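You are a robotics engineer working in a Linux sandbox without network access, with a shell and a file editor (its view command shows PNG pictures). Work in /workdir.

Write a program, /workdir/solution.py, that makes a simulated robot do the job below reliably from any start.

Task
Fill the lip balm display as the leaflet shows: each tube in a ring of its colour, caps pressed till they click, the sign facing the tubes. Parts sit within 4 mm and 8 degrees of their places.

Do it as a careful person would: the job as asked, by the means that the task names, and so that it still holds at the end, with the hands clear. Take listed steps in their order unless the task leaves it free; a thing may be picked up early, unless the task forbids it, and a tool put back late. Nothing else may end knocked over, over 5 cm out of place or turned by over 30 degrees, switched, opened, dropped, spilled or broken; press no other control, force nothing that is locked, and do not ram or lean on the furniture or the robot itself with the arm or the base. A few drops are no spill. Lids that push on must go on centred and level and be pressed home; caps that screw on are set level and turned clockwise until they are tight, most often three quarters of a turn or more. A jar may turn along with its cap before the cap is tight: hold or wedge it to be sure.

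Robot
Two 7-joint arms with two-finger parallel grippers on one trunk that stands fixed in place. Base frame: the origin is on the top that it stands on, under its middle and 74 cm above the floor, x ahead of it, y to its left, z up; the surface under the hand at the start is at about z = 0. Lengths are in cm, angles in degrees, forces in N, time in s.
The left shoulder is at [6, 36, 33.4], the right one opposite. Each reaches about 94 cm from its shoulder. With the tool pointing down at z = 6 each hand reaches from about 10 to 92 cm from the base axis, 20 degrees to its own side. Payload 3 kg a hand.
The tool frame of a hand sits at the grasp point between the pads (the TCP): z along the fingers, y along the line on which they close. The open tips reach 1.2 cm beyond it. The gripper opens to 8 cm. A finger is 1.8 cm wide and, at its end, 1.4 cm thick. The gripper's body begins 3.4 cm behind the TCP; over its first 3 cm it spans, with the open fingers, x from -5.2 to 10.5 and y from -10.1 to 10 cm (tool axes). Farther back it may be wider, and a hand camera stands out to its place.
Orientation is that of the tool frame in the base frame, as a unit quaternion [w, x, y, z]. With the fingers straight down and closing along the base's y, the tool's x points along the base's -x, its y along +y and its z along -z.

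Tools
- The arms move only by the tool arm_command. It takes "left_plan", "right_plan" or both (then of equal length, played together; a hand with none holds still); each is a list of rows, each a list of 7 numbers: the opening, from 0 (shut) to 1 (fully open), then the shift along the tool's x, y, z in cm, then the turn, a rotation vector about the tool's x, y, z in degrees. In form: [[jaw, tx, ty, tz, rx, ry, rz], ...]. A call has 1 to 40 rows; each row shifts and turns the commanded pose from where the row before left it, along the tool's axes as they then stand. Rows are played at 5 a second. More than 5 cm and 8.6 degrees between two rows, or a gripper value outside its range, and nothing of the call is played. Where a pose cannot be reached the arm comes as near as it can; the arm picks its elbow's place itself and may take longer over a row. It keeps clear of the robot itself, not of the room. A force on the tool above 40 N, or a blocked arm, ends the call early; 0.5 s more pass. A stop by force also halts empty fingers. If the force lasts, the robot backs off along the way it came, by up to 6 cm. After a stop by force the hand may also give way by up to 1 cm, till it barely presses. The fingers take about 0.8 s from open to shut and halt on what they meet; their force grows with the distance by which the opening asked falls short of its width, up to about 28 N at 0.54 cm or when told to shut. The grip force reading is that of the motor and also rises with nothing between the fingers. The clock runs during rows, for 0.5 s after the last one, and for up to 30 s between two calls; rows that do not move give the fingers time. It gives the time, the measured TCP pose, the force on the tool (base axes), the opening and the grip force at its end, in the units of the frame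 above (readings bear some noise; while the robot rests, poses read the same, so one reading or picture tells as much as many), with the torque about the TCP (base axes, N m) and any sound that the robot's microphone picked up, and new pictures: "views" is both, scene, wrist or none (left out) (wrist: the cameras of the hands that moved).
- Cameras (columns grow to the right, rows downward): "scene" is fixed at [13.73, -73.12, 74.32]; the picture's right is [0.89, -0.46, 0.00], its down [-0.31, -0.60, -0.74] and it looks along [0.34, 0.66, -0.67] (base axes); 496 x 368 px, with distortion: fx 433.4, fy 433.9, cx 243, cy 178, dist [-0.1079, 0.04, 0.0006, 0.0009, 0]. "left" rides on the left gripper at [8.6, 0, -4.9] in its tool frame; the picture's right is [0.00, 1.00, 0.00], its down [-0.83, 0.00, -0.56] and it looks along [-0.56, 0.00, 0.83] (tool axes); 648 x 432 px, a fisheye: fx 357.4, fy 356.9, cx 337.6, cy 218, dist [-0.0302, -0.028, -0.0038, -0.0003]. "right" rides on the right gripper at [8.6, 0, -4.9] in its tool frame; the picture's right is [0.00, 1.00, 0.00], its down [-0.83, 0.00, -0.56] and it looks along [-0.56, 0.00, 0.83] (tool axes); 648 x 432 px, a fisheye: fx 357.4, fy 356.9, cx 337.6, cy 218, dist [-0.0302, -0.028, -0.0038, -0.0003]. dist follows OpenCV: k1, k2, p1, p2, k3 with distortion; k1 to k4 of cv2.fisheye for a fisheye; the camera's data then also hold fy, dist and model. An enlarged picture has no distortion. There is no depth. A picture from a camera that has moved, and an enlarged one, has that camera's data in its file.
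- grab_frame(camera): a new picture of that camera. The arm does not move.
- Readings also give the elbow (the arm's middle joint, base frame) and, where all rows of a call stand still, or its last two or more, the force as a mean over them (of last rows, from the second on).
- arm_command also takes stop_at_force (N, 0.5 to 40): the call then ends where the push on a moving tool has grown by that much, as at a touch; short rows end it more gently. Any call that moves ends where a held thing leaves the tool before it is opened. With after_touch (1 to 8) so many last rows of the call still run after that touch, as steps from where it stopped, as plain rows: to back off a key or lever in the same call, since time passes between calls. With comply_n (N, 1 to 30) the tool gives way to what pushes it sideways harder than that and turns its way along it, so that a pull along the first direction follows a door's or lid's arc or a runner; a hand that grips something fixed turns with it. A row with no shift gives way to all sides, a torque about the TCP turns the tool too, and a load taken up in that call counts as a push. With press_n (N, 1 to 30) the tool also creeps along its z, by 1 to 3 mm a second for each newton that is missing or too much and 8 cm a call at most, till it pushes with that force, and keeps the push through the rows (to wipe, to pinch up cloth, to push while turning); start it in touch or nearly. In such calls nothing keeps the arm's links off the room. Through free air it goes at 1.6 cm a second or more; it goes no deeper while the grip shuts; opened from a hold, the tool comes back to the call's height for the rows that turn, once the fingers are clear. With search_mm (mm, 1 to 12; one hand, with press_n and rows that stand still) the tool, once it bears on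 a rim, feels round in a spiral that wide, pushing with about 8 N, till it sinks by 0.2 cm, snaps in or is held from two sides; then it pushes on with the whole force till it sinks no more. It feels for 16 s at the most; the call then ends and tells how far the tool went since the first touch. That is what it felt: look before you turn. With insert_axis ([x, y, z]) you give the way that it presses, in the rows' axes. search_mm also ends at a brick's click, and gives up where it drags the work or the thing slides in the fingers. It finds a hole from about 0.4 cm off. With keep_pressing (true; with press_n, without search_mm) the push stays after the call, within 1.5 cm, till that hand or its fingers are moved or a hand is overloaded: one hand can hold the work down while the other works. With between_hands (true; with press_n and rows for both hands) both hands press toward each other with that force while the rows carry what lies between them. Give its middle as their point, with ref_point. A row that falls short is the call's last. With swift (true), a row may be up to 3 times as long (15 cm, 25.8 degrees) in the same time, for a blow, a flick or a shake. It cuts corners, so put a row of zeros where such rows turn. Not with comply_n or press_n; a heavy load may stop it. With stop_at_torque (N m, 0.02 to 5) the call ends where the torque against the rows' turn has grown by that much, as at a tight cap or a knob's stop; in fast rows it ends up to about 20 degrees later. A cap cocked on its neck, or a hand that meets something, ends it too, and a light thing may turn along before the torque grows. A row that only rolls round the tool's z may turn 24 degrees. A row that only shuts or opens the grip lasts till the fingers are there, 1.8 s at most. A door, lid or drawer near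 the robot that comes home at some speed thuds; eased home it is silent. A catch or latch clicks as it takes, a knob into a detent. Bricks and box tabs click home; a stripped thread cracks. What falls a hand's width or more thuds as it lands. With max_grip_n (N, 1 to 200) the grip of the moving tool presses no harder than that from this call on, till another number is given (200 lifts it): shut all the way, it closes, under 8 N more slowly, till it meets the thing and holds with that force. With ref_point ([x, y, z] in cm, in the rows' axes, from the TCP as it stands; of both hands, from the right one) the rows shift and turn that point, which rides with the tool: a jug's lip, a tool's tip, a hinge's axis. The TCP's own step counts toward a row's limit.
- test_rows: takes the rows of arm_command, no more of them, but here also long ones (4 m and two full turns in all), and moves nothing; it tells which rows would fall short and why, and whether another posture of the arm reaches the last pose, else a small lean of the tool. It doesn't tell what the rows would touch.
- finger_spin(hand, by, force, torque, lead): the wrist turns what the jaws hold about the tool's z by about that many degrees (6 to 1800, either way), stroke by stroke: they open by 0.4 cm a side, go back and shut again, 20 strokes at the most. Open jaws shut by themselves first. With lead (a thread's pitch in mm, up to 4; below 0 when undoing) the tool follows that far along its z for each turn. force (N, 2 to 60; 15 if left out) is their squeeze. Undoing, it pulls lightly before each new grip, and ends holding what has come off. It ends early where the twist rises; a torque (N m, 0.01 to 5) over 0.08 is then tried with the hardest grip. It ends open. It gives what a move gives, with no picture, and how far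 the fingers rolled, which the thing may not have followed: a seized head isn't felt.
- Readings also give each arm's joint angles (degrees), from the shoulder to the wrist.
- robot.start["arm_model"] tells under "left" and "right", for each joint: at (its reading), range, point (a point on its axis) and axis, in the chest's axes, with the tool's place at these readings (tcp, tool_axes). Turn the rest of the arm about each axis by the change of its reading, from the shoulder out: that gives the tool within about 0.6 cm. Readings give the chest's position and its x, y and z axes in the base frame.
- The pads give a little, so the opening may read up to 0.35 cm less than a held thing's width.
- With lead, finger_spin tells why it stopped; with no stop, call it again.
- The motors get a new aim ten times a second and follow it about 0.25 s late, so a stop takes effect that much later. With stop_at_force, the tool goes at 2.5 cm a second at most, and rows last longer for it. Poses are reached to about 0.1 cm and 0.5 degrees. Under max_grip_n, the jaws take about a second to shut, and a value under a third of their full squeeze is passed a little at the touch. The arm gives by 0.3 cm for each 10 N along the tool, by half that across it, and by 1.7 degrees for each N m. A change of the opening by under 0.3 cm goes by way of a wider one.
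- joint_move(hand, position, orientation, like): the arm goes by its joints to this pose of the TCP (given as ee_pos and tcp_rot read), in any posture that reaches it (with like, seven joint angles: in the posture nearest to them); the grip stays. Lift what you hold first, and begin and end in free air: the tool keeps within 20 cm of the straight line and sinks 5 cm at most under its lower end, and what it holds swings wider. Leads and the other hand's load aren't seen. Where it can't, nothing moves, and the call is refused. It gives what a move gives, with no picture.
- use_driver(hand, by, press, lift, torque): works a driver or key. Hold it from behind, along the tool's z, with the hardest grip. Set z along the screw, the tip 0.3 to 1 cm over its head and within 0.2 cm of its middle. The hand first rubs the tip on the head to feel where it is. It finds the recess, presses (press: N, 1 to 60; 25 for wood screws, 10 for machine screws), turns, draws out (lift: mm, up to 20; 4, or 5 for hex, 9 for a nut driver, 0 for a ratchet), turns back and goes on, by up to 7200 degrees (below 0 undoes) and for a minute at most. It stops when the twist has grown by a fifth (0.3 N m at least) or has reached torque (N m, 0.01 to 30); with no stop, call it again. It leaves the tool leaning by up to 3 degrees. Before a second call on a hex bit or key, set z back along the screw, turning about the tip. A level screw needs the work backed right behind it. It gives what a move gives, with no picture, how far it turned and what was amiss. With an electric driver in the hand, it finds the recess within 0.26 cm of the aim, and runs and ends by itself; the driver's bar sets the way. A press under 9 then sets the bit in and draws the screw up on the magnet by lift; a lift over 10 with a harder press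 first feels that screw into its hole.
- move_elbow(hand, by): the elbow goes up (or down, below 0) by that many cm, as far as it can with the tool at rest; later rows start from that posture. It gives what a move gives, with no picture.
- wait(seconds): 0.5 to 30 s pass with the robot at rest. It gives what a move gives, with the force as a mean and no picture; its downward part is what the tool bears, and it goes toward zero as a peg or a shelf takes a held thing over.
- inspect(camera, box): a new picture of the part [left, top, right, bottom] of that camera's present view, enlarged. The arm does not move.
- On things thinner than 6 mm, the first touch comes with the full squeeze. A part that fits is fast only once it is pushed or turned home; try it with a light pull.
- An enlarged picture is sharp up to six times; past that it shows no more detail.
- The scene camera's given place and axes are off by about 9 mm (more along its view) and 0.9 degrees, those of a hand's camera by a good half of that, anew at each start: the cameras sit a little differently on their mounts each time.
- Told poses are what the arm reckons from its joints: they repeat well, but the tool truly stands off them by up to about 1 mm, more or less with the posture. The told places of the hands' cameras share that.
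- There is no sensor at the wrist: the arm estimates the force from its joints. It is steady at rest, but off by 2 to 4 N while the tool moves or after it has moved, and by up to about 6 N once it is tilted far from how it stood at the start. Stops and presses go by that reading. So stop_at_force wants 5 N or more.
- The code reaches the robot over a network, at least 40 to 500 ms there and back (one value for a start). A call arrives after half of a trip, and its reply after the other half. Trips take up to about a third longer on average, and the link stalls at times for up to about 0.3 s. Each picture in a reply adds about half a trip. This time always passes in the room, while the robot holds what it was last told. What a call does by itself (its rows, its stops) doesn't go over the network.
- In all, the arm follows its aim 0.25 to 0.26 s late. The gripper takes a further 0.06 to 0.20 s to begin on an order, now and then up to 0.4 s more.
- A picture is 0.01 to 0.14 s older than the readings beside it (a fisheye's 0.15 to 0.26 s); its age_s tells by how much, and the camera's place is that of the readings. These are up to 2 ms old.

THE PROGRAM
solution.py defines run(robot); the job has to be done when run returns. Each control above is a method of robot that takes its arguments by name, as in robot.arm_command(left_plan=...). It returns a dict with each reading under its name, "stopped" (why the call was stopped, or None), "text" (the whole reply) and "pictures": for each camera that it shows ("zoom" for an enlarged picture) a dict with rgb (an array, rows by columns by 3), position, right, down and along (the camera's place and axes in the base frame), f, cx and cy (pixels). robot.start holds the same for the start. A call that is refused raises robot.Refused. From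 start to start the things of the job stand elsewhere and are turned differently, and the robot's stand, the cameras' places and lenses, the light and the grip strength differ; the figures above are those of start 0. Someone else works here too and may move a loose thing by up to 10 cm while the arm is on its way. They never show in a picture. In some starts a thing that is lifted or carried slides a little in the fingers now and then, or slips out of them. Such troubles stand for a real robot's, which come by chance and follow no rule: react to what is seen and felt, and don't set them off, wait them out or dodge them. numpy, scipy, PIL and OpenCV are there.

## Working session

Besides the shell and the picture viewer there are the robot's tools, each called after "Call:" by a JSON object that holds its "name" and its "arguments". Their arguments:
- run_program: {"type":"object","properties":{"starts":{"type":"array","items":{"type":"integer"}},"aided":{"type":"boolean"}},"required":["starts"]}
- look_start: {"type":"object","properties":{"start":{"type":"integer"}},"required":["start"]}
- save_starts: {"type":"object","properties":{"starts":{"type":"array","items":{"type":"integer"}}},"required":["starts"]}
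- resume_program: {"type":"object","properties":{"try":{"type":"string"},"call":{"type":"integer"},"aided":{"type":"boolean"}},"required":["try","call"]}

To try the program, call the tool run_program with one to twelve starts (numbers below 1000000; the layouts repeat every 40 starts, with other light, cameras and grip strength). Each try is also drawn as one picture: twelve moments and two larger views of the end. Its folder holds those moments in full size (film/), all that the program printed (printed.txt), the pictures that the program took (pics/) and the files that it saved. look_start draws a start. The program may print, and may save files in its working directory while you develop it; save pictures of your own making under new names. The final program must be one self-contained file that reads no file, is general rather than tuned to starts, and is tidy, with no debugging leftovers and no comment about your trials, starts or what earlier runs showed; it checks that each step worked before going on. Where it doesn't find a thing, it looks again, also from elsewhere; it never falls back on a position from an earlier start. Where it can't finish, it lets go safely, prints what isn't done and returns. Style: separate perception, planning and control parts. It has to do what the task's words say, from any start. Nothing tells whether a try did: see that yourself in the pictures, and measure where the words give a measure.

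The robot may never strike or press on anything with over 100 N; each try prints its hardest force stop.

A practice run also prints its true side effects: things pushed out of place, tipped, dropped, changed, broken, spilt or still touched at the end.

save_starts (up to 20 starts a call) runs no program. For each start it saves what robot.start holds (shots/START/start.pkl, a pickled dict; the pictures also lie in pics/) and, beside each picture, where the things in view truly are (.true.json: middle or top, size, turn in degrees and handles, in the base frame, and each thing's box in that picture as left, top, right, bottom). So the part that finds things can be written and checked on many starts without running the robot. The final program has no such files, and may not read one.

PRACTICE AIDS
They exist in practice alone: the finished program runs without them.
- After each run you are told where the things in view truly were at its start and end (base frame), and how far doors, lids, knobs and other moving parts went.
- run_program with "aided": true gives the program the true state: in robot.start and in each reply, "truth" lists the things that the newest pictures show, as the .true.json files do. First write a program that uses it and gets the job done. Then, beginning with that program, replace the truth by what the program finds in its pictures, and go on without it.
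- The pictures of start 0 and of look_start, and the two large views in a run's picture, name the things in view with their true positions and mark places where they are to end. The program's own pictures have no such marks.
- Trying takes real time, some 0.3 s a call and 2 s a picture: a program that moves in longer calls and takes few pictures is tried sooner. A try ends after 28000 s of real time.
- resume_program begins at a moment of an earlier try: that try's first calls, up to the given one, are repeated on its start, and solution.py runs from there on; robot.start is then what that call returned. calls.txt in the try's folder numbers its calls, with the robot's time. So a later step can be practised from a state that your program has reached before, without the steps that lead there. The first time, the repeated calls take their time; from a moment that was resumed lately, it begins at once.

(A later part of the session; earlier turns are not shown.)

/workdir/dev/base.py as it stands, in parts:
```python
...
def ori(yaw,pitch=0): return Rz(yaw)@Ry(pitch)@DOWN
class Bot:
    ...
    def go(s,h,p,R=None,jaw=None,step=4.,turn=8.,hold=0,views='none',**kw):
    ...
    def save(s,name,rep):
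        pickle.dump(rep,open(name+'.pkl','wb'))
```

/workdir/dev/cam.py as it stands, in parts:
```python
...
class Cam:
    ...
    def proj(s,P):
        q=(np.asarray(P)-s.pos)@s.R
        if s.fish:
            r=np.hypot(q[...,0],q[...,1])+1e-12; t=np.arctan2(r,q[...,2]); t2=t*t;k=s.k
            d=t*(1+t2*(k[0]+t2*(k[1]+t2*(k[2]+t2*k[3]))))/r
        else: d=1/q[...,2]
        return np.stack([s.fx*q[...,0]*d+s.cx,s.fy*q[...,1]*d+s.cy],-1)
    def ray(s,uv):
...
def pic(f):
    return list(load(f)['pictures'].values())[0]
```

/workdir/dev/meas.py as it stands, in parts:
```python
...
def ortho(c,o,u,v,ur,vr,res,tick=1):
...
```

View /workdir/dev/v.png

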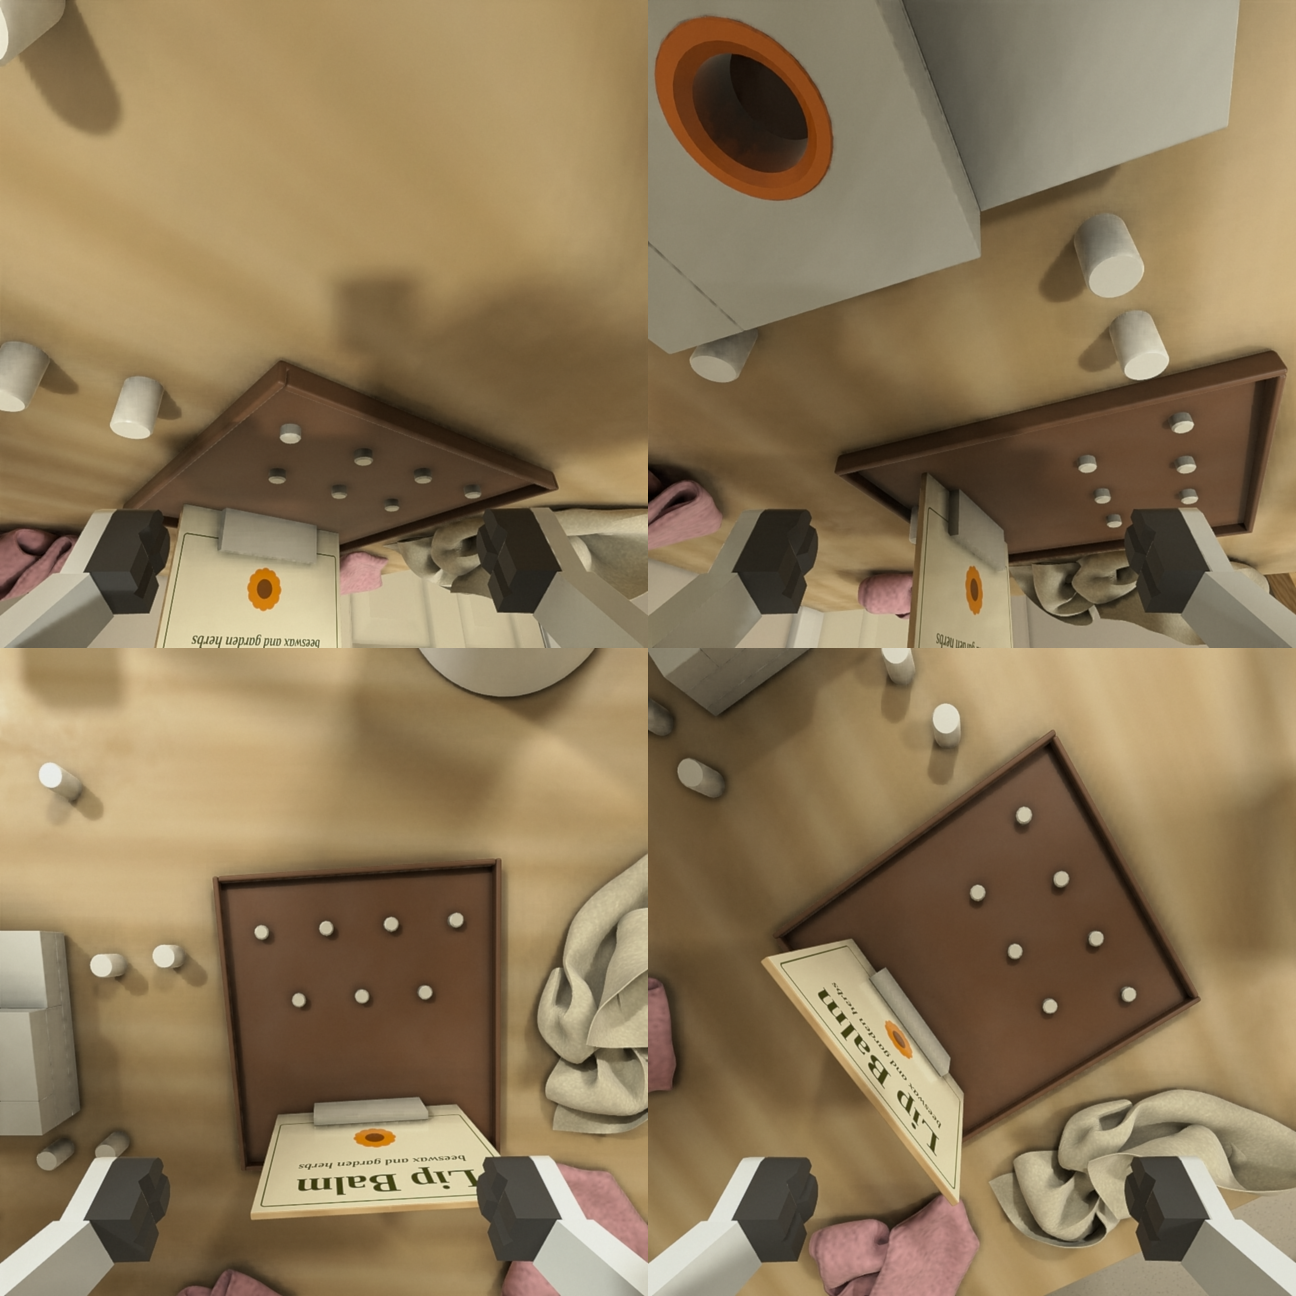

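```bash
cd /workdir/dev; cat > meas2.py <<'E'
from meas import *
D='/workdir/runs/007_start0/'
C=[Cam(pic(D+f'm{k}.pkl'),CR['left']) for k in range(4)]
off=[(0,0),(648,0),(0,648),(648,648)]
def tri(obs):
    A=np.zeros((3,3));b=np.zeros(3)
    for k,uv in obs.items():
        r=C[k].ray(np.array(uv)-off[k]); M=np.eye(3)-np.outer(r,r); A+=M; b+=M@C[k].pos
    P=np.linalg.solve(A,b); return P,[np.round(C[k].proj(P)+off[k]-uv,1) for k,uv in obs.items()]
print('peg',tri({0:(290,437),1:(1183,426),2:(261,932),3:(1023,815)}))
print('peg',tri({2:(456,920),3:(1128,994),0:(473,494)}))
print('peg',tri({2:(298,1000),3:(977,893),0:(277,479),1:(1087,467)}))
print('rim corner',tri({0:(287,385),1:(1286,372),2:(215,878),3:(1052,732)}))
print('rim corner',tri({0:(556,488),2:(499,860),3:(1198,998)}))
print('rim corner',tri({1:(838,470),2:(246,1167),3:(775,935)}))
print('holder',tri({0:(219,547),2:(314,1121),3:(873,976)}))
print('holder',tri({0:(316,556),2:(428,1116),3:(945,1075)}))
print('sign',tri({2:(251,1216),3:(765,960)}))
D='/workdir/runs/006_start0/'
c=Cam(pic(D+'t1.pkl'),CR['right'])
a=ortho(c,[38.1,-19.87,0],[0,1,0],[0,0,-1],(-2,2),(-7,1),.01,.5)
c=Cam(pic(D+'t6.pkl'),CR['right'])
b=ortho(c,[36.47,-12.34,0],[0,1,0],[0,0,-1],(-2,2),(-11,-3),.01,.5)
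b2=ortho(c,[36.47,-12.34,9.0],[0,1,0],[1,0,0],(-2,2),(-4,4),.01,.5)
c=Cam(pic(D+'c6.pkl'),CR['left'])
d=ortho(c,[36.51,-12.45,0],[0,1,0],[0,0,-1],(-2,2),(-11,-3),.01,.5)
cv2.imwrite('v.png',np.hstack([a,b,b2,d]))
E
python3 meas2.py
```

```text
peg (array([28.756, 19.433,  0.992]), [array([-0.8, -0.1]), array([-1. ,  0.1]), array([ 0.3, -0.1]), array([ 0.9, -0.5])])
peg (array([27.902, 33.202,  0.963]), [array([ 0.1, -0. ]), array([0.7, 0.1]), array([-0.8, -0.2])])
peg (array([33.619, 22.051,  1.002]), [array([0.7, 0.1]), array([ 0.4, -0.7]), array([-0.6, -0.2]), array([-0.4,  0.2])])
rim corner (array([25.057, 16.384,  1.158]), [array([-5.6, -0.7]), array([-1.4,  0.7]), array([ 0.8, -0.6]), array([2.5, 0.4])])
rim corner (array([23.865, 35.87 ,  1.078]), [array([-0.6, -0.2]), array([-0.6, -0.1]), array([0.7, 0.6])])
rim corner (array([46.761, 17.737,  0.943]), [array([ 0.1, -0.1]), array([-1.5,  0.6]), array([1.6, 1.2])])
holder (array([41.973, 23.209,  3.14 ]), [array([ 0.4, -0.1]), array([0.1, 0.2]), array([-0.2, -0.4])])
holder (array([41.61 , 31.408,  2.754]), [array([-1.1,  0.2]), array([ 1.1, -1.5]), array([-0.6,  0.2])])
sign (array([42.59 , 20.444, 12.703]), [array([0.3, 0. ]), array([-0.2, -0.3])])
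```

View /workdir/dev/v.png

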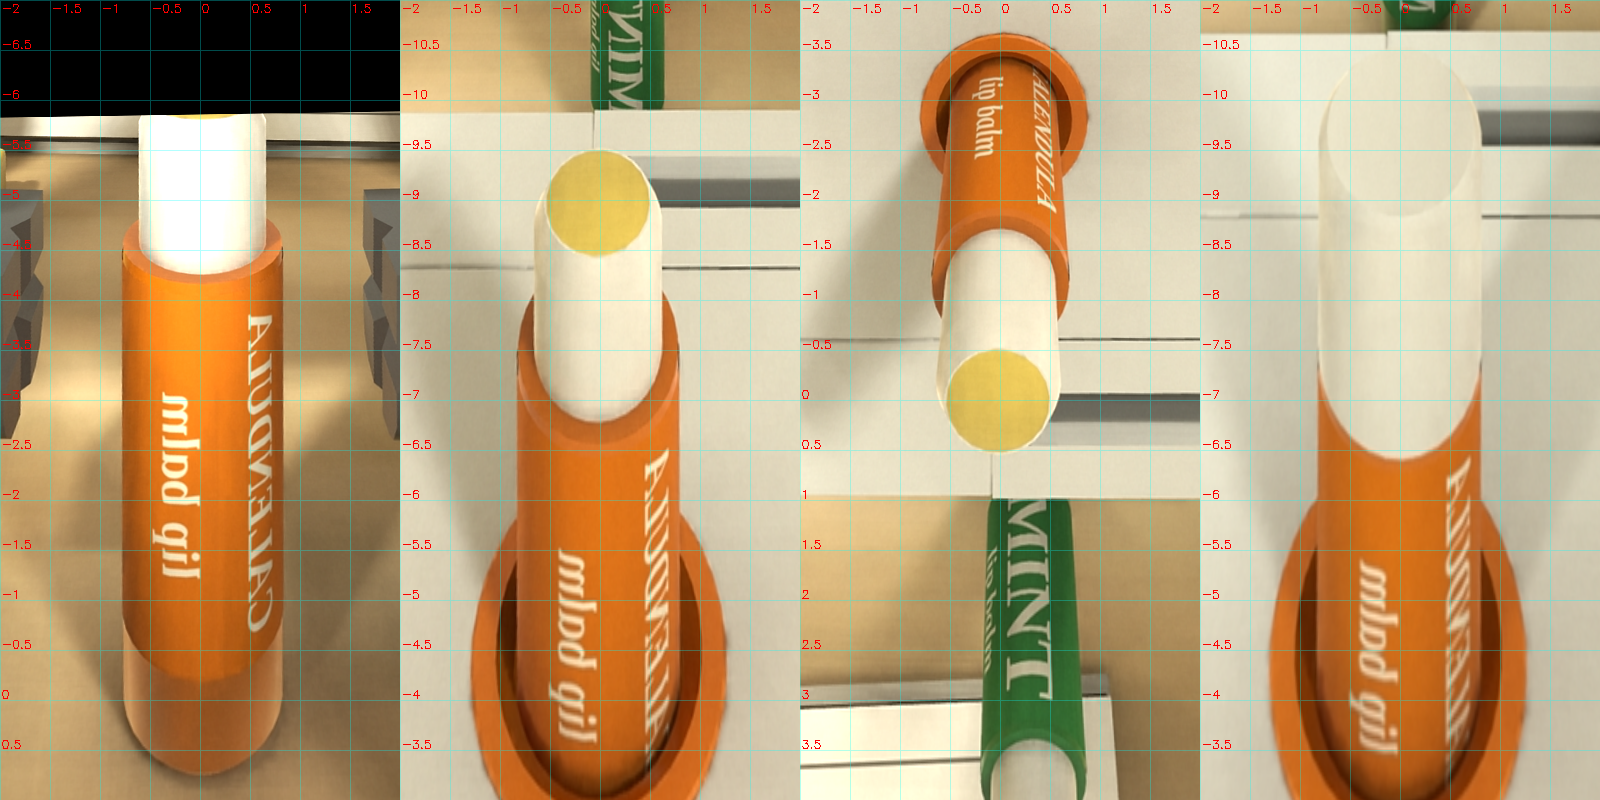

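```bash
cd /workdir; cat > dev/e7.py <<'E'
def run(robot):
    b=Bot(robot)
    for h in ('left','right'):
        p=b.cmd[h][0]; b.go(h,[p[0],p[1],max(p[2],33)])
    b.go('right',[45,-38,33])
    k=0
    for h,s in (('left',1),('right',-1)):
        for x,y in [(44,42),(27,42),(27,14),(44,14)]:
            R=ori(0,30); c=np.array([x,s*y,38.]); p=c-R@np.array([8.6,0,-4.9])
            r=b.go(h,p,R,hold=3,views='wrist'); b.save(f's{k}',r); k+=1
        b.go(h,[42,s*40,30],ori(0))
    b.save('start',robot.start)
E
cat dev/base.py dev/e7.py > solution.py
```

```text
(no output)
```

Call:
{"name": "run_program", "arguments": {"starts": [0,1,2,3,4,5,7,9,10,11,13,14], "aided": true}}

```text
start 0: the program ran to its end; ended at 30 s after 13 calls; force stops 0; side effects: none; picture: runs/009_start0/film.png
truly, at the start (base frame, cm): display block middle [35.5, -5.5, 2.3], turned -90.0 degrees; orange lip balm middle [18.3, -14.3, 3.0], turned 28.0 degrees; purple lip balm middle [21.9, -28.6, 3.0], turned 140.0 degrees; purple lip balm middle [46.8, -28.0, 3.5], turned 97.0 degrees; orange lip balm middle [25.1, -11.5, 3.0], turned 28.0 degrees; green lip balm middle [46.6, -12.0, 3.0], turned 35.0 degrees; orange lip balm middle [38.1, -19.9, 3.0], turned 167.0 degrees; green lip balm middle [27.9, -29.1, 3.5], turned 38.0 degrees; lip balm sign middle [42.3, 27.3, 6.5], turned -86.0 degrees; lip balm cap middle [31.1, 8.5, 1.1], turned 102.0 degrees; lip balm cap middle [45.5, 3.3, 1.1], turned -175.0 degrees; lip balm cap middle [49.6, -4.5, 1.1], turned 62.0 degrees; lip balm cap middle [45.1, 25.5, 1.6], turned -62.0 degrees; lip balm cap middle [18.8, 6.2, 1.1], turned -30.0 degrees; lip balm cap middle [30.4, 12.9, 1.1], turned -114.0 degrees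; lip balm cap middle [44.9, 7.7, 1.1], turned -106.0 degrees
truly, at the end (base frame, cm): display block middle [35.5, -5.5, 2.3], turned -90.0 degrees; orange lip balm middle [18.3, -14.3, 3.0], turned 28.0 degrees; purple lip balm middle [21.9, -28.6, 3.0], turned 140.0 degrees; purple lip balm middle [46.8, -28.0, 3.5], turned 97.0 degrees; orange lip balm middle [25.1, -11.5, 3.0], turned 28.0 degrees; green lip balm middle [46.6, -12.0, 3.0], turned 35.0 degrees; orange lip balm middle [38.1, -19.9, 3.0], turned 167.0 degrees; green lip balm middle [27.9, -29.1, 3.5], turned 38.0 degrees; lip balm sign middle [42.3, 27.3, 6.5], turned -86.0 degrees; lip balm cap middle [31.1, 8.5, 1.1], turned 102.0 degrees; lip balm cap middle [45.5, 3.3, 1.1], turned -175.0 degrees; lip balm cap middle [49.6, -4.5, 1.1], turned 62.0 degrees; lip balm cap middle [45.1, 25.5, 1.6], turned -62.0 degrees; lip balm cap middle [18.8, 6.2, 1.1], turned -30.0 degrees; lip balm cap middle [30.4, 12.9, 1.1], turned -114.0 degrees; lip balm cap middle [44.9, 7.7, 1.1], turned -106.0 degrees
left t 0.9 err [-0.01  0.03  0.04] [0. 0. 0.] stop None F [-1.9, -0.1, -1.7] gap 8.0 q [21.3, -4.9, 4.3, 124.6, 0.5, 60.2, 25.4]
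right t 1.8 err [0. 0. 0.] [0. 0. 0.] stop None F [-0.5, -0.2, -0.4] gap 8.0 q [6.0, 8.5, 5.2, 106.5, -0.8, 65.0, 11.5]
right t 3.8 err [-0.07  0.   -0.05] [ 0.115 -0.229  0.   ] stop None F [-0.1, 1.6, -0.5] gap 8.0 q [-0.4, -27.8, -2.4, 147.0, -1.1, 60.5, -2.0]
left t 6.8 err [-0.098 -0.06  -0.016] [-0.059 -0.204 -0.221] stop None F [-1.2, -1.2, -0.3] gap 8.0 q [5.8, 1.1, -12.2, 120.5, -3.0, 88.1, -5.8]
left t 9.3 err [-0.008 -0.08  -0.036] [-0.059 -0.204 -0.221] stop None F [-1.9, 0.3, -0.8] gap 8.0 q [3.0, -29.1, -11.6, 150.4, -8.5, 88.1, -3.4]
left t 12.2 err [-0.008 -0.05  -0.016] [-0.081  0.018  0.14 ] stop None F [-3.9, 0.4, 0.0] gap 8.0 q [21.8, -18.0, 9.3, 141.7, 17.6, 83.1, 23.8]
left t 14.7 err [ 0.002 -0.04   0.044] [-0.081  0.018  0.14 ] stop None F [-1.8, 0.1, 0.5] gap 8.0 q [17.1, 8.0, 5.6, 112.0, 10.6, 88.1, 20.0]
left t 17.1 err [-0.03 -0.06 -0.04] [-0.115  0.115 -0.229] stop None F [-0.8, -0.2, -1.6] gap 8.0 q [2.8, -31.4, -8.8, 154.1, -5.4, 57.3, -2.1]
right t 19.2 err [ 0.012  0.05  -0.066] [-0.081 -0.093  0.14 ] stop None F [0.1, 0.5, -0.6] gap 8.0 q [-1.9, 1.3, -4.5, 120.3, -3.2, 88.1, -5.5]
right t 21.7 err [ 0.022  0.05  -0.086] [-0.081 -0.093  0.14 ] stop None F [0.0, -0.2, -0.9] gap 8.0 q [-3.7, -28.5, -5.3, 150.5, -6.5, 87.6, -5.8]
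right t 24.6 err [ 0.012  0.02  -0.036] [-0.081 -0.093  0.14 ] stop None F [-1.0, -1.7, -1.3] gap 8.0 q [14.1, -18.5, 16.7, 141.6, 19.1, 83.7, 21.9]
right t 27.1 err [ 0.002  0.02  -0.006] [-0.081 -0.093  0.14 ] stop None F [-0.4, -0.7, -1.5] gap 8.0 q [9.7, 8.1, 13.4, 112.1, 9.5, 87.8, 20.7]
right t 30.2 err [ 0.02  0.08 -0.08] [ 0.115  0.229 -0.115] stop None F [0.6, 1.3, -0.3] gap 8.0 q [-3.5, -30.9, -2.7, 154.0, -1.5, 57.1, -4.8]

start 1: the program ran to its end; ended at 29 s after 13 calls; force stops 0; side effects: none; picture: runs/009_start1/film.png
truly, at the start (base frame, cm): display block middle [26.1, -8.8, 2.3], turned -18.0 degrees; orange lip balm middle [49.6, -37.3, 3.0], turned -61.0 degrees; purple lip balm middle [41.0, -3.9, 3.0], turned 24.0 degrees; purple lip balm middle [32.9, -36.0, 3.5], turned -47.0 degrees; orange lip balm middle [50.2, -27.9, 3.0], turned 83.0 degrees; green lip balm middle [36.6, -24.2, 3.0], turned -114.0 degrees; orange lip balm middle [27.6, -21.7, 3.0], turned -15.0 degrees; green lip balm middle [24.2, -41.3, 3.5], turned -49.0 degrees; lip balm sign middle [43.5, 18.5, 6.5], turned -90.0 degrees; lip balm cap middle [41.1, 30.4, 1.1], turned -76.0 degrees; lip balm cap middle [51.9, 6.2, 1.1], turned 84.0 degrees; lip balm cap middle [37.1, 24.4, 1.6], turned -41.0 degrees; lip balm cap middle [45.7, 1.8, 1.1], turned 25.0 degrees; lip balm cap middle [30.6, 22.7, 1.6], turned -64.0 degrees; lip balm cap middle [41.7, 6.5, 1.1], turned 96.0 degrees; lip balm cap middle [39.1, 10.7, 1.6], turned -108.0 degrees
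truly, at the end (base frame, cm): display block middle [26.1, -8.8, 2.3], turned -18.0 degrees; orange lip balm middle [49.6, -37.3, 3.0], turned -61.0 degrees; purple lip balm middle [41.0, -3.9, 3.0], turned 24.0 degrees; purple lip balm middle [32.9, -36.0, 3.5], turned -47.0 degrees; orange lip balm middle [50.2, -27.9, 3.0], turned 83.0 degrees; green lip balm middle [36.6, -24.2, 3.0], turned -114.0 degrees; orange lip balm middle [27.6, -21.7, 3.0], turned -15.0 degrees; green lip balm middle [24.2, -41.3, 3.5], turned -49.0 degrees; lip balm sign middle [43.5, 18.5, 6.5], turned -90.0 degrees; lip balm cap middle [41.1, 30.4, 1.1], turned -76.0 degrees; lip balm cap middle [51.9, 6.2, 1.1], turned 84.0 degrees; lip balm cap middle [37.1, 24.4, 1.6], turned -41.0 degrees; lip balm cap middle [45.7, 1.8, 1.1], turned 25.0 degrees; lip balm cap middle [30.6, 22.7, 1.6], turned -64.0 degrees; lip balm cap middle [41.7, 6.5, 1.1], turned 96.0 degrees; lip balm cap middle [39.1, 10.7, 1.6], turned -108.0 degrees
left t 0.8 err [ 0.    0.02 -0.01] [0. 0. 0.] stop None F [0.0, 0.6, -0.5] gap 8.01 q [10.0, 12.2, 4.6, 103.1, -1.0, 64.7, 14.9]
right t 1.8 err [-0.02 -0.01  0.02] [ 0.    -0.115  0.   ] stop None F [-0.3, 1.3, -1.1] gap 8.01 q [0.9, -19.5, 2.0, 139.7, 0.8, 59.7, 2.4]
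right t 2.9 err [-0.04  0.   -0.01] [ 0.115 -0.229  0.   ] stop None F [0.4, 2.1, 0.1] gap 8.01 q [-1.4, -27.7, -1.5, 146.9, -0.7, 60.7, -2.4]
left t 5.6 err [-0.008 -0.02   0.024] [-0.03   0.018 -0.111] stop None F [0.6, -0.3, -1.7] gap 8.01 q [-1.7, 1.3, -4.7, 120.2, -3.1, 88.3, -5.8]
left t 8.1 err [0.002 0.    0.014] [-0.14  -0.093 -0.081] stop None F [2.0, 0.0, 0.1] gap 8.01 q [-3.6, -28.5, -5.5, 150.3, -6.5, 87.9, -6.0]
left t 10.9 err [ 0.002 -0.06   0.044] [-0.17   0.018 -0.192] stop None F [1.3, 0.6, -0.7] gap 8.01 q [14.2, -18.5, 16.5, 141.5, 19.2, 83.9, 21.7]
left t 13.3 err [-0.038 -0.06   0.004] [-0.14   0.018 -0.081] stop None F [1.0, 0.9, -1.6] gap 8.01 q [9.9, 8.1, 13.2, 112.1, 9.7, 87.8, 20.5]
left t 16.4 err [ 0.08 -0.09  0.01] [-0.115  0.229  0.   ] stop None F [0.3, -0.8, 0.7] gap 8.01 q [-3.3, -30.9, -2.8, 153.9, -1.6, 57.1, -4.9]
right t 18.5 err [-0.028  0.02  -0.016] [-0.14  -0.093 -0.081] stop None F [-1.3, 0.2, -0.2] gap 8.01 q [-3.0, 1.3, -3.5, 120.2, -3.2, 88.3, -5.4]
right t 20.9 err [ 0.052 -0.01  -0.016] [-0.14  -0.093 -0.081] stop None F [-1.6, 2.4, -0.2] gap 8.01 q [-4.7, -28.4, -4.5, 150.3, -6.2, 87.7, -6.1]
right t 23.7 err [-0.018 -0.02  -0.016] [-0.14  -0.093 -0.081] stop None F [-1.7, 0.6, 0.1] gap 8.01 q [13.1, -18.6, 17.5, 141.6, 19.3, 83.9, 21.8]
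right t 26.2 err [ 0.022 -0.01  -0.006] [-0.14  -0.093 -0.081] stop None F [-1.2, 0.9, 0.2] gap 8.01 q [8.8, 8.2, 14.3, 112.0, 9.4, 87.8, 20.8]
right t 28.6 err [-0.03  0.02  0.03] [ 0.    -0.229  0.229] stop None F [-1.2, 1.7, 0.5] gap 8.01 q [-4.1, -31.3, -2.1, 154.3, -1.3, 56.8, -5.4]

start 2: the program ran to its end; ended at 28 s after 13 calls; force stops 0; side effects: none; picture: runs/009_start2/film.png
truly, at the start (base frame, cm): display block middle [30.0, -10.4, 2.3], turned 91.0 degrees; orange lip balm middle [50.9, -40.8, 3.0], turned -117.0 degrees; purple lip balm middle [49.3, -15.2, 3.0], turned 59.0 degrees; purple lip balm middle [41.3, -17.7, 3.0], turned -138.0 degrees; orange lip balm middle [46.1, -43.5, 3.5], turned 74.0 degrees; green lip balm middle [31.1, -44.5, 3.5], turned -145.0 degrees; orange lip balm middle [33.4, -51.0, 3.0], turned 98.0 degrees; green lip balm middle [51.1, -33.0, 3.0], turned 122.0 degrees; lip balm sign middle [43.5, 18.5, 6.5], turned -90.0 degrees; lip balm cap middle [50.8, 6.0, 1.1], turned 1.0 degrees; lip balm cap middle [46.2, -5.7, 1.1], turned -36.0 degrees; lip balm cap middle [34.1, 5.9, 0.8], turned 95.0 degrees; lip balm cap middle [18.2, 23.5, 1.1], turned -5.0 degrees; lip balm cap middle [43.8, 30.8, 1.1], turned -109.0 degrees; lip balm cap middle [21.8, 5.7, 1.1], turned 20.0 degrees; lip balm cap middle [29.7, 13.2, 1.6], turned -16.0 degrees
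truly, at the end (base frame, cm): display block middle [30.0, -10.4, 2.3], turned 91.0 degrees; orange lip balm middle [50.9, -40.8, 3.0], turned -117.0 degrees; purple lip balm middle [49.3, -15.2, 3.0], turned 59.0 degrees; purple lip balm middle [41.3, -17.7, 3.0], turned -138.0 degrees; orange lip balm middle [46.1, -43.5, 3.5], turned 74.0 degrees; green lip balm middle [31.1, -44.5, 3.5], turned -145.0 degrees; orange lip balm middle [33.4, -51.0, 3.0], turned 98.0 degrees; green lip balm middle [51.1, -33.0, 3.0], turned 122.0 degrees; lip balm sign middle [43.5, 18.5, 6.5], turned -90.0 degrees; lip balm cap middle [50.8, 6.0, 1.1], turned 1.0 degrees; lip balm cap middle [46.2, -5.7, 1.1], turned -36.0 degrees; lip balm cap middle [34.1, 5.9, 0.8], turned 95.0 degrees; lip balm cap middle [18.2, 23.5, 1.1], turned -5.0 degrees; lip balm cap middle [43.8, 30.8, 1.1], turned -109.0 degrees; lip balm cap middle [21.8, 5.7, 1.1], turned 20.0 degrees; lip balm cap middle [29.7, 13.2, 1.6], turned -16.0 degrees
left t 0.9 err [-0.06  0.02  0.04] [0. 0. 0.] stop None F [-0.1, -0.6, 0.2] gap 8.0 q [25.3, 2.9, 3.9, 115.2, -0.2, 61.9, 29.3]
right t 2.0 err [-0.02 -0.01  0.05] [ 0.    -0.115  0.   ] stop None F [-1.0, 0.6, -0.8] gap 8.0 q [3.4, -25.8, 4.0, 145.2, 1.9, 60.5, 6.0]
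right t 3.1 err [-0.07 -0.02  0.  ] [0.115 0.    0.115] stop None F [-1.1, 0.5, -1.0] gap 8.0 q [-0.6, -27.7, -2.3, 146.9, -1.0, 60.8, -2.2]
left t 6.2 err [ 0.012  0.05  -0.036] [ 0.111 -0.093 -0.03 ] stop None F [1.7, -2.1, 0.8] gap 8.0 q [6.6, 1.3, -13.1, 120.3, -3.1, 88.1, -5.7]
left t 8.6 err [ 0.022  0.04  -0.076] [ 0.111 -0.093 -0.03 ] stop None F [0.3, -0.5, -1.3] gap 8.0 q [5.2, -29.1, -13.7, 150.3, -9.3, 88.2, -2.4]
left t 11.4 err [ 0.022  0.    -0.016] [ 0.111 -0.093 -0.03 ] stop None F [-2.0, 0.1, -1.0] gap 8.0 q [22.7, -18.0, 8.5, 141.7, 17.1, 83.0, 23.9]
left t 13.9 err [ 0.032  0.08  -0.046] [ 0.111 -0.093 -0.03 ] stop None F [-1.2, -1.1, -0.1] gap 8.0 q [17.9, 7.9, 4.7, 112.1, 10.3, 87.9, 19.7]
left t 16.1 err [-0.03  0.07 -0.01] [-0.115 -0.229 -0.115] stop None F [-1.0, -1.0, -0.7] gap 8.0 q [4.8, -31.9, -11.0, 154.3, -6.8, 57.1, -1.0]
right t 18.2 err [-0.028  0.    -0.036] [-0.192 -0.093  0.17 ] stop None F [-2.7, 0.2, -0.9] gap 8.0 q [-2.2, 1.2, -4.2, 120.3, -3.3, 88.2, -5.5]
right t 20.6 err [ 0.022  0.05  -0.066] [-0.192 -0.093  0.17 ] stop None F [-1.7, 1.5, 1.2] gap 8.0 q [-3.9, -28.4, -5.0, 150.4, -6.4, 87.6, -5.8]
right t 23.5 err [-0.038  0.04   0.004] [-0.192 -0.093  0.17 ] stop None F [-4.1, 0.3, 0.7] gap 8.0 q [13.9, -18.6, 17.0, 141.5, 19.1, 83.9, 21.9]
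right t 25.9 err [-0.018  0.03  -0.056] [-0.192 -0.093  0.17 ] stop None F [-2.4, -0.8, -1.5] gap 8.0 q [9.5, 8.2, 13.7, 112.1, 9.4, 87.8, 20.7]
right t 28.1 err [-0.05 -0.04  0.  ] [ 0.344 -0.229 -0.229] stop None F [-2.3, 0.6, 0.9] gap 8.0 q [-3.7, -31.4, -2.8, 154.4, -1.4, 56.8, -5.1]

start 3: the program ran to its end; ended at 30 s after 13 calls; force stops 0; side effects: none; picture: runs/009_start3/film.png
truly, at the start (base frame, cm): display block middle [30.2, -7.5, 2.3], turned 79.0 degrees; orange lip balm middle [43.2, -10.4, 3.0], turned 140.0 degrees; purple lip balm middle [39.3, -32.1, 3.5], turned 153.0 degrees; purple lip balm middle [47.6, -15.6, 3.0], turned 133.0 degrees; orange lip balm middle [20.1, -24.2, 3.0], turned 126.0 degrees; green lip balm middle [43.5, -51.9, 3.0], turned 78.0 degrees; orange lip balm middle [39.5, -26.3, 3.0], turned 60.0 degrees; green lip balm middle [51.5, -34.6, 3.0], turned 98.0 degrees; lip balm sign middle [43.5, 18.5, 6.5], turned -90.0 degrees; lip balm cap middle [32.5, 30.3, 1.1], turned 174.0 degrees; lip balm cap middle [21.1, 9.4, 1.1], turned 147.0 degrees; lip balm cap middle [54.5, -1.6, 1.1], turned -102.0 degrees; lip balm cap middle [29.1, 30.3, 1.1], turned 177.0 degrees; lip balm cap middle [50.5, 12.3, 1.1], turned 59.0 degrees; lip balm cap middle [37.9, 12.8, 1.6], turned -94.0 degrees; lip balm cap middle [25.6, 29.7, 1.1], turned -169.0 degrees
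truly, at the end (base frame, cm): display block middle [30.2, -7.5, 2.3], turned 79.0 degrees; orange lip balm middle [43.2, -10.4, 3.0], turned 140.0 degrees; purple lip balm middle [39.3, -32.1, 3.5], turned 153.0 degrees; purple lip balm middle [47.6, -15.6, 3.0], turned 133.0 degrees; orange lip balm middle [20.1, -24.2, 3.0], turned 126.0 degrees; green lip balm middle [43.5, -51.9, 3.0], turned 78.0 degrees; orange lip balm middle [39.5, -26.3, 3.0], turned 60.0 degrees; green lip balm middle [51.5, -34.6, 3.0], turned 98.0 degrees; lip balm sign middle [43.5, 18.5, 6.5], turned -90.0 degrees; lip balm cap middle [32.5, 30.3, 1.1], turned 174.0 degrees; lip balm cap middle [21.1, 9.4, 1.1], turned 147.0 degrees; lip balm cap middle [54.5, -1.6, 1.1], turned -102.0 degrees; lip balm cap middle [29.1, 30.3, 1.1], turned 177.0 degrees; lip balm cap middle [50.5, 12.3, 1.1], turned 59.0 degrees; lip balm cap middle [37.9, 12.8, 1.6], turned -94.0 degrees; lip balm cap middle [25.6, 29.7, 1.1], turned -169.0 degrees
left t 0.8 err [-0.04 -0.02  0.05] [0. 0. 0.] stop None F [1.2, 1.0, -0.9] gap 8.0 q [0.7, -9.4, 0.4, 129.6, 0.0, 59.9, 0.9]
right t 1.9 err [-0.03  0.02 -0.01] [ 0.     0.    -0.115] stop None F [0.6, -0.3, -0.6] gap 8.0 q [14.5, 8.5, 4.1, 108.0, -0.7, 63.5, 18.9]
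right t 4.8 err [0.02 0.08 0.06] [0. 0. 0.] stop None F [1.3, 1.2, -0.2] gap 8.0 q [4.3, -27.7, -6.7, 146.6, -3.6, 61.0, 0.1]
left t 6.8 err [-0.068 -0.02   0.054] [ 0.17  -0.093  0.192] stop None F [0.9, 0.9, 1.2] gap 8.0 q [-2.9, 1.1, -3.6, 120.3, -3.2, 88.3, -5.3]
left t 9.2 err [ 0.002 -0.04   0.034] [ 0.17  -0.093  0.192] stop None F [0.8, -0.3, 1.3] gap 8.0 q [-4.6, -28.5, -4.5, 150.4, -6.2, 87.8, -5.8]
left t 12.0 err [-0.008 -0.03   0.024] [0.03  0.018 0.111] stop None F [1.1, 1.1, 0.3] gap 8.0 q [13.3, -18.6, 17.4, 141.5, 19.5, 84.0, 21.8]
left t 14.4 err [ 0.002 -0.01   0.024] [-0.081  0.018  0.14 ] stop None F [0.3, 1.1, 0.4] gap 8.0 q [8.9, 8.2, 14.1, 112.1, 9.6, 87.9, 20.8]
left t 17.3 err [ 0.1  -0.1  -0.01] [-0.115  0.115  0.115] stop None F [-0.4, -1.1, -0.2] gap 8.0 q [-4.0, -30.9, -2.1, 154.0, -1.3, 57.0, -5.1]
right t 20.2 err [-0.048  0.     0.044] [ 0.03  -0.093  0.111] stop None F [0.2, 0.3, 1.6] gap 8.0 q [3.2, 1.2, -9.7, 120.3, -3.1, 88.2, -5.7]
right t 22.6 err [-0.008  0.08  -0.076] [ 0.03  -0.093  0.111] stop None F [2.3, 1.4, 0.7] gap 8.0 q [0.8, -28.8, -9.5, 150.5, -7.8, 87.9, -4.1]
right t 25.3 err [-0.008  0.04   0.054] [ 0.03  -0.093  0.111] stop None F [0.9, -1.3, -1.1] gap 8.0 q [18.4, -18.3, 12.6, 141.6, 18.2, 83.5, 22.9]
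right t 27.7 err [ 0.002  0.03  -0.006] [ 0.03  -0.204  0.111] stop None F [1.0, -0.6, -0.6] gap 8.0 q [13.9, 8.0, 9.0, 112.0, 10.0, 87.9, 20.2]
right t 29.9 err [-0.1   0.09  0.02] [ 0.458 -0.115  0.229] stop None F [0.0, -0.2, -0.9] gap 8.0 q [1.6, -31.6, -7.7, 154.3, -4.4, 57.2, -2.9]

start 4: the program ran to its end; ended at 29 s after 13 calls; force stops 0; side effects: none; picture: runs/009_start4/film.png
truly, at the start (base frame, cm): display block middle [41.8, 16.8, 2.3], turned 177.0 degrees; orange lip balm middle [20.3, -1.1, 3.0], turned -13.0 degrees; purple lip balm middle [19.2, 5.2, 3.0], turned 22.0 degrees; purple lip balm middle [28.1, -4.3, 3.0], turned -14.0 degrees; orange lip balm middle [28.7, 3.1, 3.0], turned 4.0 degrees; green lip balm middle [50.0, 1.0, 3.0], turned 69.0 degrees; orange lip balm middle [38.0, -3.2, 3.0], turned -52.0 degrees; green lip balm middle [38.5, -23.9, 3.5], turned -127.0 degrees; lip balm sign middle [43.5, 38.5, 6.5], turned -90.0 degrees; lip balm cap middle [27.2, 18.4, 1.1], turned 130.0 degrees; lip balm cap middle [24.5, 42.1, 1.1], turned -110.0 degrees; lip balm cap middle [18.6, 32.6, 0.8], turned 145.0 degrees; lip balm cap middle [52.0, 31.6, 1.1], turned -85.0 degrees; lip balm cap middle [44.6, 26.8, 1.1], turned -107.0 degrees; lip balm cap middle [38.7, 37.6, 1.6], turned 104.0 degrees; lip balm cap middle [32.6, 3.2, 1.1], turned 169.0 degrees
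truly, at the end (base frame, cm): display block middle [41.8, 16.8, 2.3], turned 177.0 degrees; orange lip balm middle [20.3, -1.1, 3.0], turned -13.0 degrees; purple lip balm middle [19.2, 5.2, 3.0], turned 22.0 degrees; purple lip balm middle [28.1, -4.3, 3.0], turned -14.0 degrees; orange lip balm middle [28.7, 3.1, 3.0], turned 4.0 degrees; green lip balm middle [50.0, 1.0, 3.0], turned 69.0 degrees; orange lip balm middle [38.0, -3.2, 3.0], turned -52.0 degrees; green lip balm middle [38.5, -23.9, 3.5], turned -127.0 degrees; lip balm sign middle [43.5, 38.5, 6.5], turned -90.0 degrees; lip balm cap middle [27.2, 18.4, 1.1], turned 130.0 degrees; lip balm cap middle [24.5, 42.1, 1.1], turned -110.0 degrees; lip balm cap middle [18.6, 32.6, 0.8], turned 145.0 degrees; lip balm cap middle [52.0, 31.6, 1.1], turned -85.0 degrees; lip balm cap middle [44.6, 26.8, 1.1], turned -107.0 degrees; lip balm cap middle [38.7, 37.6, 1.6], turned 104.0 degrees; lip balm cap middle [32.6, 3.2, 1.1], turned 169.0 degrees
left t 0.9 err [0. 0. 0.] [0. 0. 0.] stop None F [0.1, 0.0, 0.6] gap 8.01 q [-2.9, -26.9, 0.2, 144.1, 0.1, 62.8, -2.8]
right t 1.8 err [-0.03 -0.03  0.  ] [0. 0. 0.] stop None F [1.5, -0.3, -0.8] gap 8.01 q [20.2, 5.7, 5.0, 111.7, -0.6, 62.6, 25.4]
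right t 4.3 err [-0.08 -0.07 -0.06] [ 0.115 -0.115  0.   ] stop None F [0.1, 0.8, -0.6] gap 8.01 q [6.9, -28.0, -9.4, 146.9, -4.9, 60.8, 1.0]
left t 6.4 err [-0.018  0.01  -0.066] [ 0.111 -0.093 -0.03 ] stop None F [-0.6, 0.7, 0.2] gap 8.01 q [-4.7, 1.3, -1.7, 120.3, -3.3, 88.2, -5.6]
left t 8.9 err [ 0.012  0.    -0.046] [ 0.111 -0.093 -0.03 ] stop None F [-0.2, -0.2, 0.7] gap 8.01 q [-6.2, -28.3, -3.0, 150.4, -5.7, 87.6, -6.8]
left t 11.8 err [-0.028  0.05   0.004] [ 0.111 -0.093 -0.03 ] stop None F [-1.3, 0.8, 0.5] gap 8.01 q [11.6, -18.9, 19.0, 141.6, 19.7, 84.1, 21.3]
left t 14.2 err [-0.038  0.07  -0.016] [ 0.111 -0.093 -0.03 ] stop None F [-1.6, -1.0, -0.5] gap 8.01 q [7.4, 8.1, 15.8, 112.2, 9.2, 87.7, 20.9]
left t 16.5 err [-0.06 -0.04 -0.02] [ 0.115  0.115 -0.115] stop None F [-1.2, -0.1, 0.5] gap 8.01 q [-5.4, -31.2, -0.8, 154.2, -0.6, 57.0, -5.8]
right t 18.6 err [-0.008 -0.02  -0.036] [ 0.111  0.128 -0.03 ] stop None F [0.7, -1.1, 1.4] gap 8.01 q [6.1, 1.5, -12.7, 120.1, -2.9, 88.4, -5.8]
right t 21.2 err [ 0.032 -0.02  -0.056] [ 0.111  0.128 -0.03 ] stop None F [-0.4, 1.1, -0.3] gap 8.01 q [4.7, -28.9, -13.4, 150.2, -9.0, 88.4, -2.7]
right t 24.1 err [ 0.002 -0.04  -0.006] [ 0.111  0.128 -0.03 ] stop None F [-0.3, -0.9, -0.6] gap 8.01 q [22.2, -18.0, 8.8, 141.7, 17.4, 83.2, 23.7]
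right t 26.6 err [ 0.022 -0.04  -0.036] [ 0.111  0.128 -0.03 ] stop None F [1.5, -0.1, -0.5] gap 8.01 q [17.5, 8.1, 5.1, 112.0, 10.5, 88.1, 19.8]
right t 28.8 err [ 0.02 -0.03  0.  ] [ 0.229 -0.229  0.115] stop None F [1.7, -0.5, 0.1] gap 8.01 q [4.6, -31.7, -10.8, 154.2, -6.5, 57.0, -1.2]

start 5: the program ran to its end; ended at 32 s after 13 calls; force stops 0; side effects: none; picture: runs/009_start5/film.png
truly, at the start (base frame, cm): display block middle [41.9, 0.3, 2.3], turned -65.0 degrees; orange lip balm middle [41.1, -27.1, 3.5], turned -111.0 degrees; purple lip balm middle [31.9, -41.7, 3.0], turned 122.0 degrees; purple lip balm middle [28.3, -10.7, 3.0], turned 180.0 degrees; orange lip balm middle [38.2, -37.0, 3.5], turned 107.0 degrees; green lip balm middle [44.3, -16.9, 3.0], turned 77.0 degrees; orange lip balm middle [22.2, -25.2, 3.0], turned -150.0 degrees; green lip balm middle [51.1, -19.3, 3.0], turned 48.0 degrees; lip balm sign middle [43.9, 30.7, 6.5], turned -95.0 degrees; lip balm cap middle [41.8, 37.1, 1.6], turned -71.0 degrees; lip balm cap middle [32.1, 15.2, 1.1], turned 171.0 degrees; lip balm cap middle [22.2, 27.5, 1.1], turned -64.0 degrees; lip balm cap middle [50.0, 23.0, 0.8], turned -86.0 degrees; lip balm cap middle [24.8, 12.6, 1.1], turned -14.0 degrees; lip balm cap middle [52.7, 18.1, 1.1], turned -46.0 degrees; lip balm cap middle [18.7, 21.6, 1.1], turned 91.0 degrees
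truly, at the end (base frame, cm): display block middle [41.9, 0.3, 2.3], turned -65.0 degrees; orange lip balm middle [41.1, -27.1, 3.5], turned -111.0 degrees; purple lip balm middle [31.9, -41.7, 3.0], turned 122.0 degrees; purple lip balm middle [28.3, -10.7, 3.0], turned 180.0 degrees; orange lip balm middle [38.2, -37.0, 3.5], turned 107.0 degrees; green lip balm middle [44.3, -16.9, 3.0], turned 77.0 degrees; orange lip balm middle [22.2, -25.2, 3.0], turned -150.0 degrees; green lip balm middle [51.1, -19.3, 3.0], turned 48.0 degrees; lip balm sign middle [43.9, 30.7, 6.5], turned -95.0 degrees; lip balm cap middle [41.8, 37.1, 1.6], turned -71.0 degrees; lip balm cap middle [32.1, 15.2, 1.1], turned 171.0 degrees; lip balm cap middle [22.2, 27.5, 1.1], turned -64.0 degrees; lip balm cap middle [50.0, 23.0, 0.8], turned -86.0 degrees; lip balm cap middle [24.8, 12.6, 1.1], turned -14.0 degrees; lip balm cap middle [52.7, 18.1, 1.1], turned -46.0 degrees; lip balm cap middle [18.7, 21.6, 1.1], turned 91.0 degrees
left t 1.1 err [-0.02  0.02  0.08] [ 0.    -0.115  0.   ] stop None F [-0.2, 0.7, -0.4] gap 8.01 q [5.3, -21.6, 4.0, 141.5, 1.7, 59.9, 8.2]
right t 2.2 err [0.   0.01 0.01] [0. 0. 0.] stop None F [1.2, -0.2, -0.5] gap 8.01 q [10.1, 12.2, 4.5, 103.0, -1.0, 64.8, 15.0]
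right t 4.5 err [ 0.02 -0.06 -0.01] [ 0.229 -0.229  0.   ] stop None F [1.8, 1.8, -1.3] gap 8.01 q [1.7, -27.7, -4.5, 146.9, -2.2, 60.6, -1.2]
left t 6.7 err [0.012 0.04  0.044] [-0.081 -0.093  0.14 ] stop None F [-2.6, 1.4, 0.3] gap 8.01 q [-1.6, 1.3, -5.0, 120.2, -3.0, 88.3, -5.6]
left t 9.3 err [ 0.042 -0.01  -0.046] [-0.192 -0.093  0.17 ] stop None F [-1.1, 1.6, 0.0] gap 8.01 q [-3.4, -28.5, -5.7, 150.4, -6.4, 87.7, -5.7]
left t 12.4 err [-0.038 -0.03   0.014] [-0.192 -0.093  0.17 ] stop None F [-1.7, 2.3, 0.1] gap 8.01 q [14.4, -18.7, 16.3, 141.7, 19.3, 83.8, 22.0]
left t 15.0 err [ 0.022  0.03  -0.006] [-0.192 -0.093  0.17 ] stop None F [-0.2, 1.8, -0.3] gap 8.01 q [10.0, 8.0, 13.0, 112.2, 9.8, 87.7, 20.6]
left t 18.2 err [ 0.1  -0.09  0.06] [0.115 0.115 0.   ] stop None F [-0.1, 1.2, 1.0] gap 8.01 q [-3.1, -31.0, -2.9, 153.9, -1.9, 57.1, -4.7]
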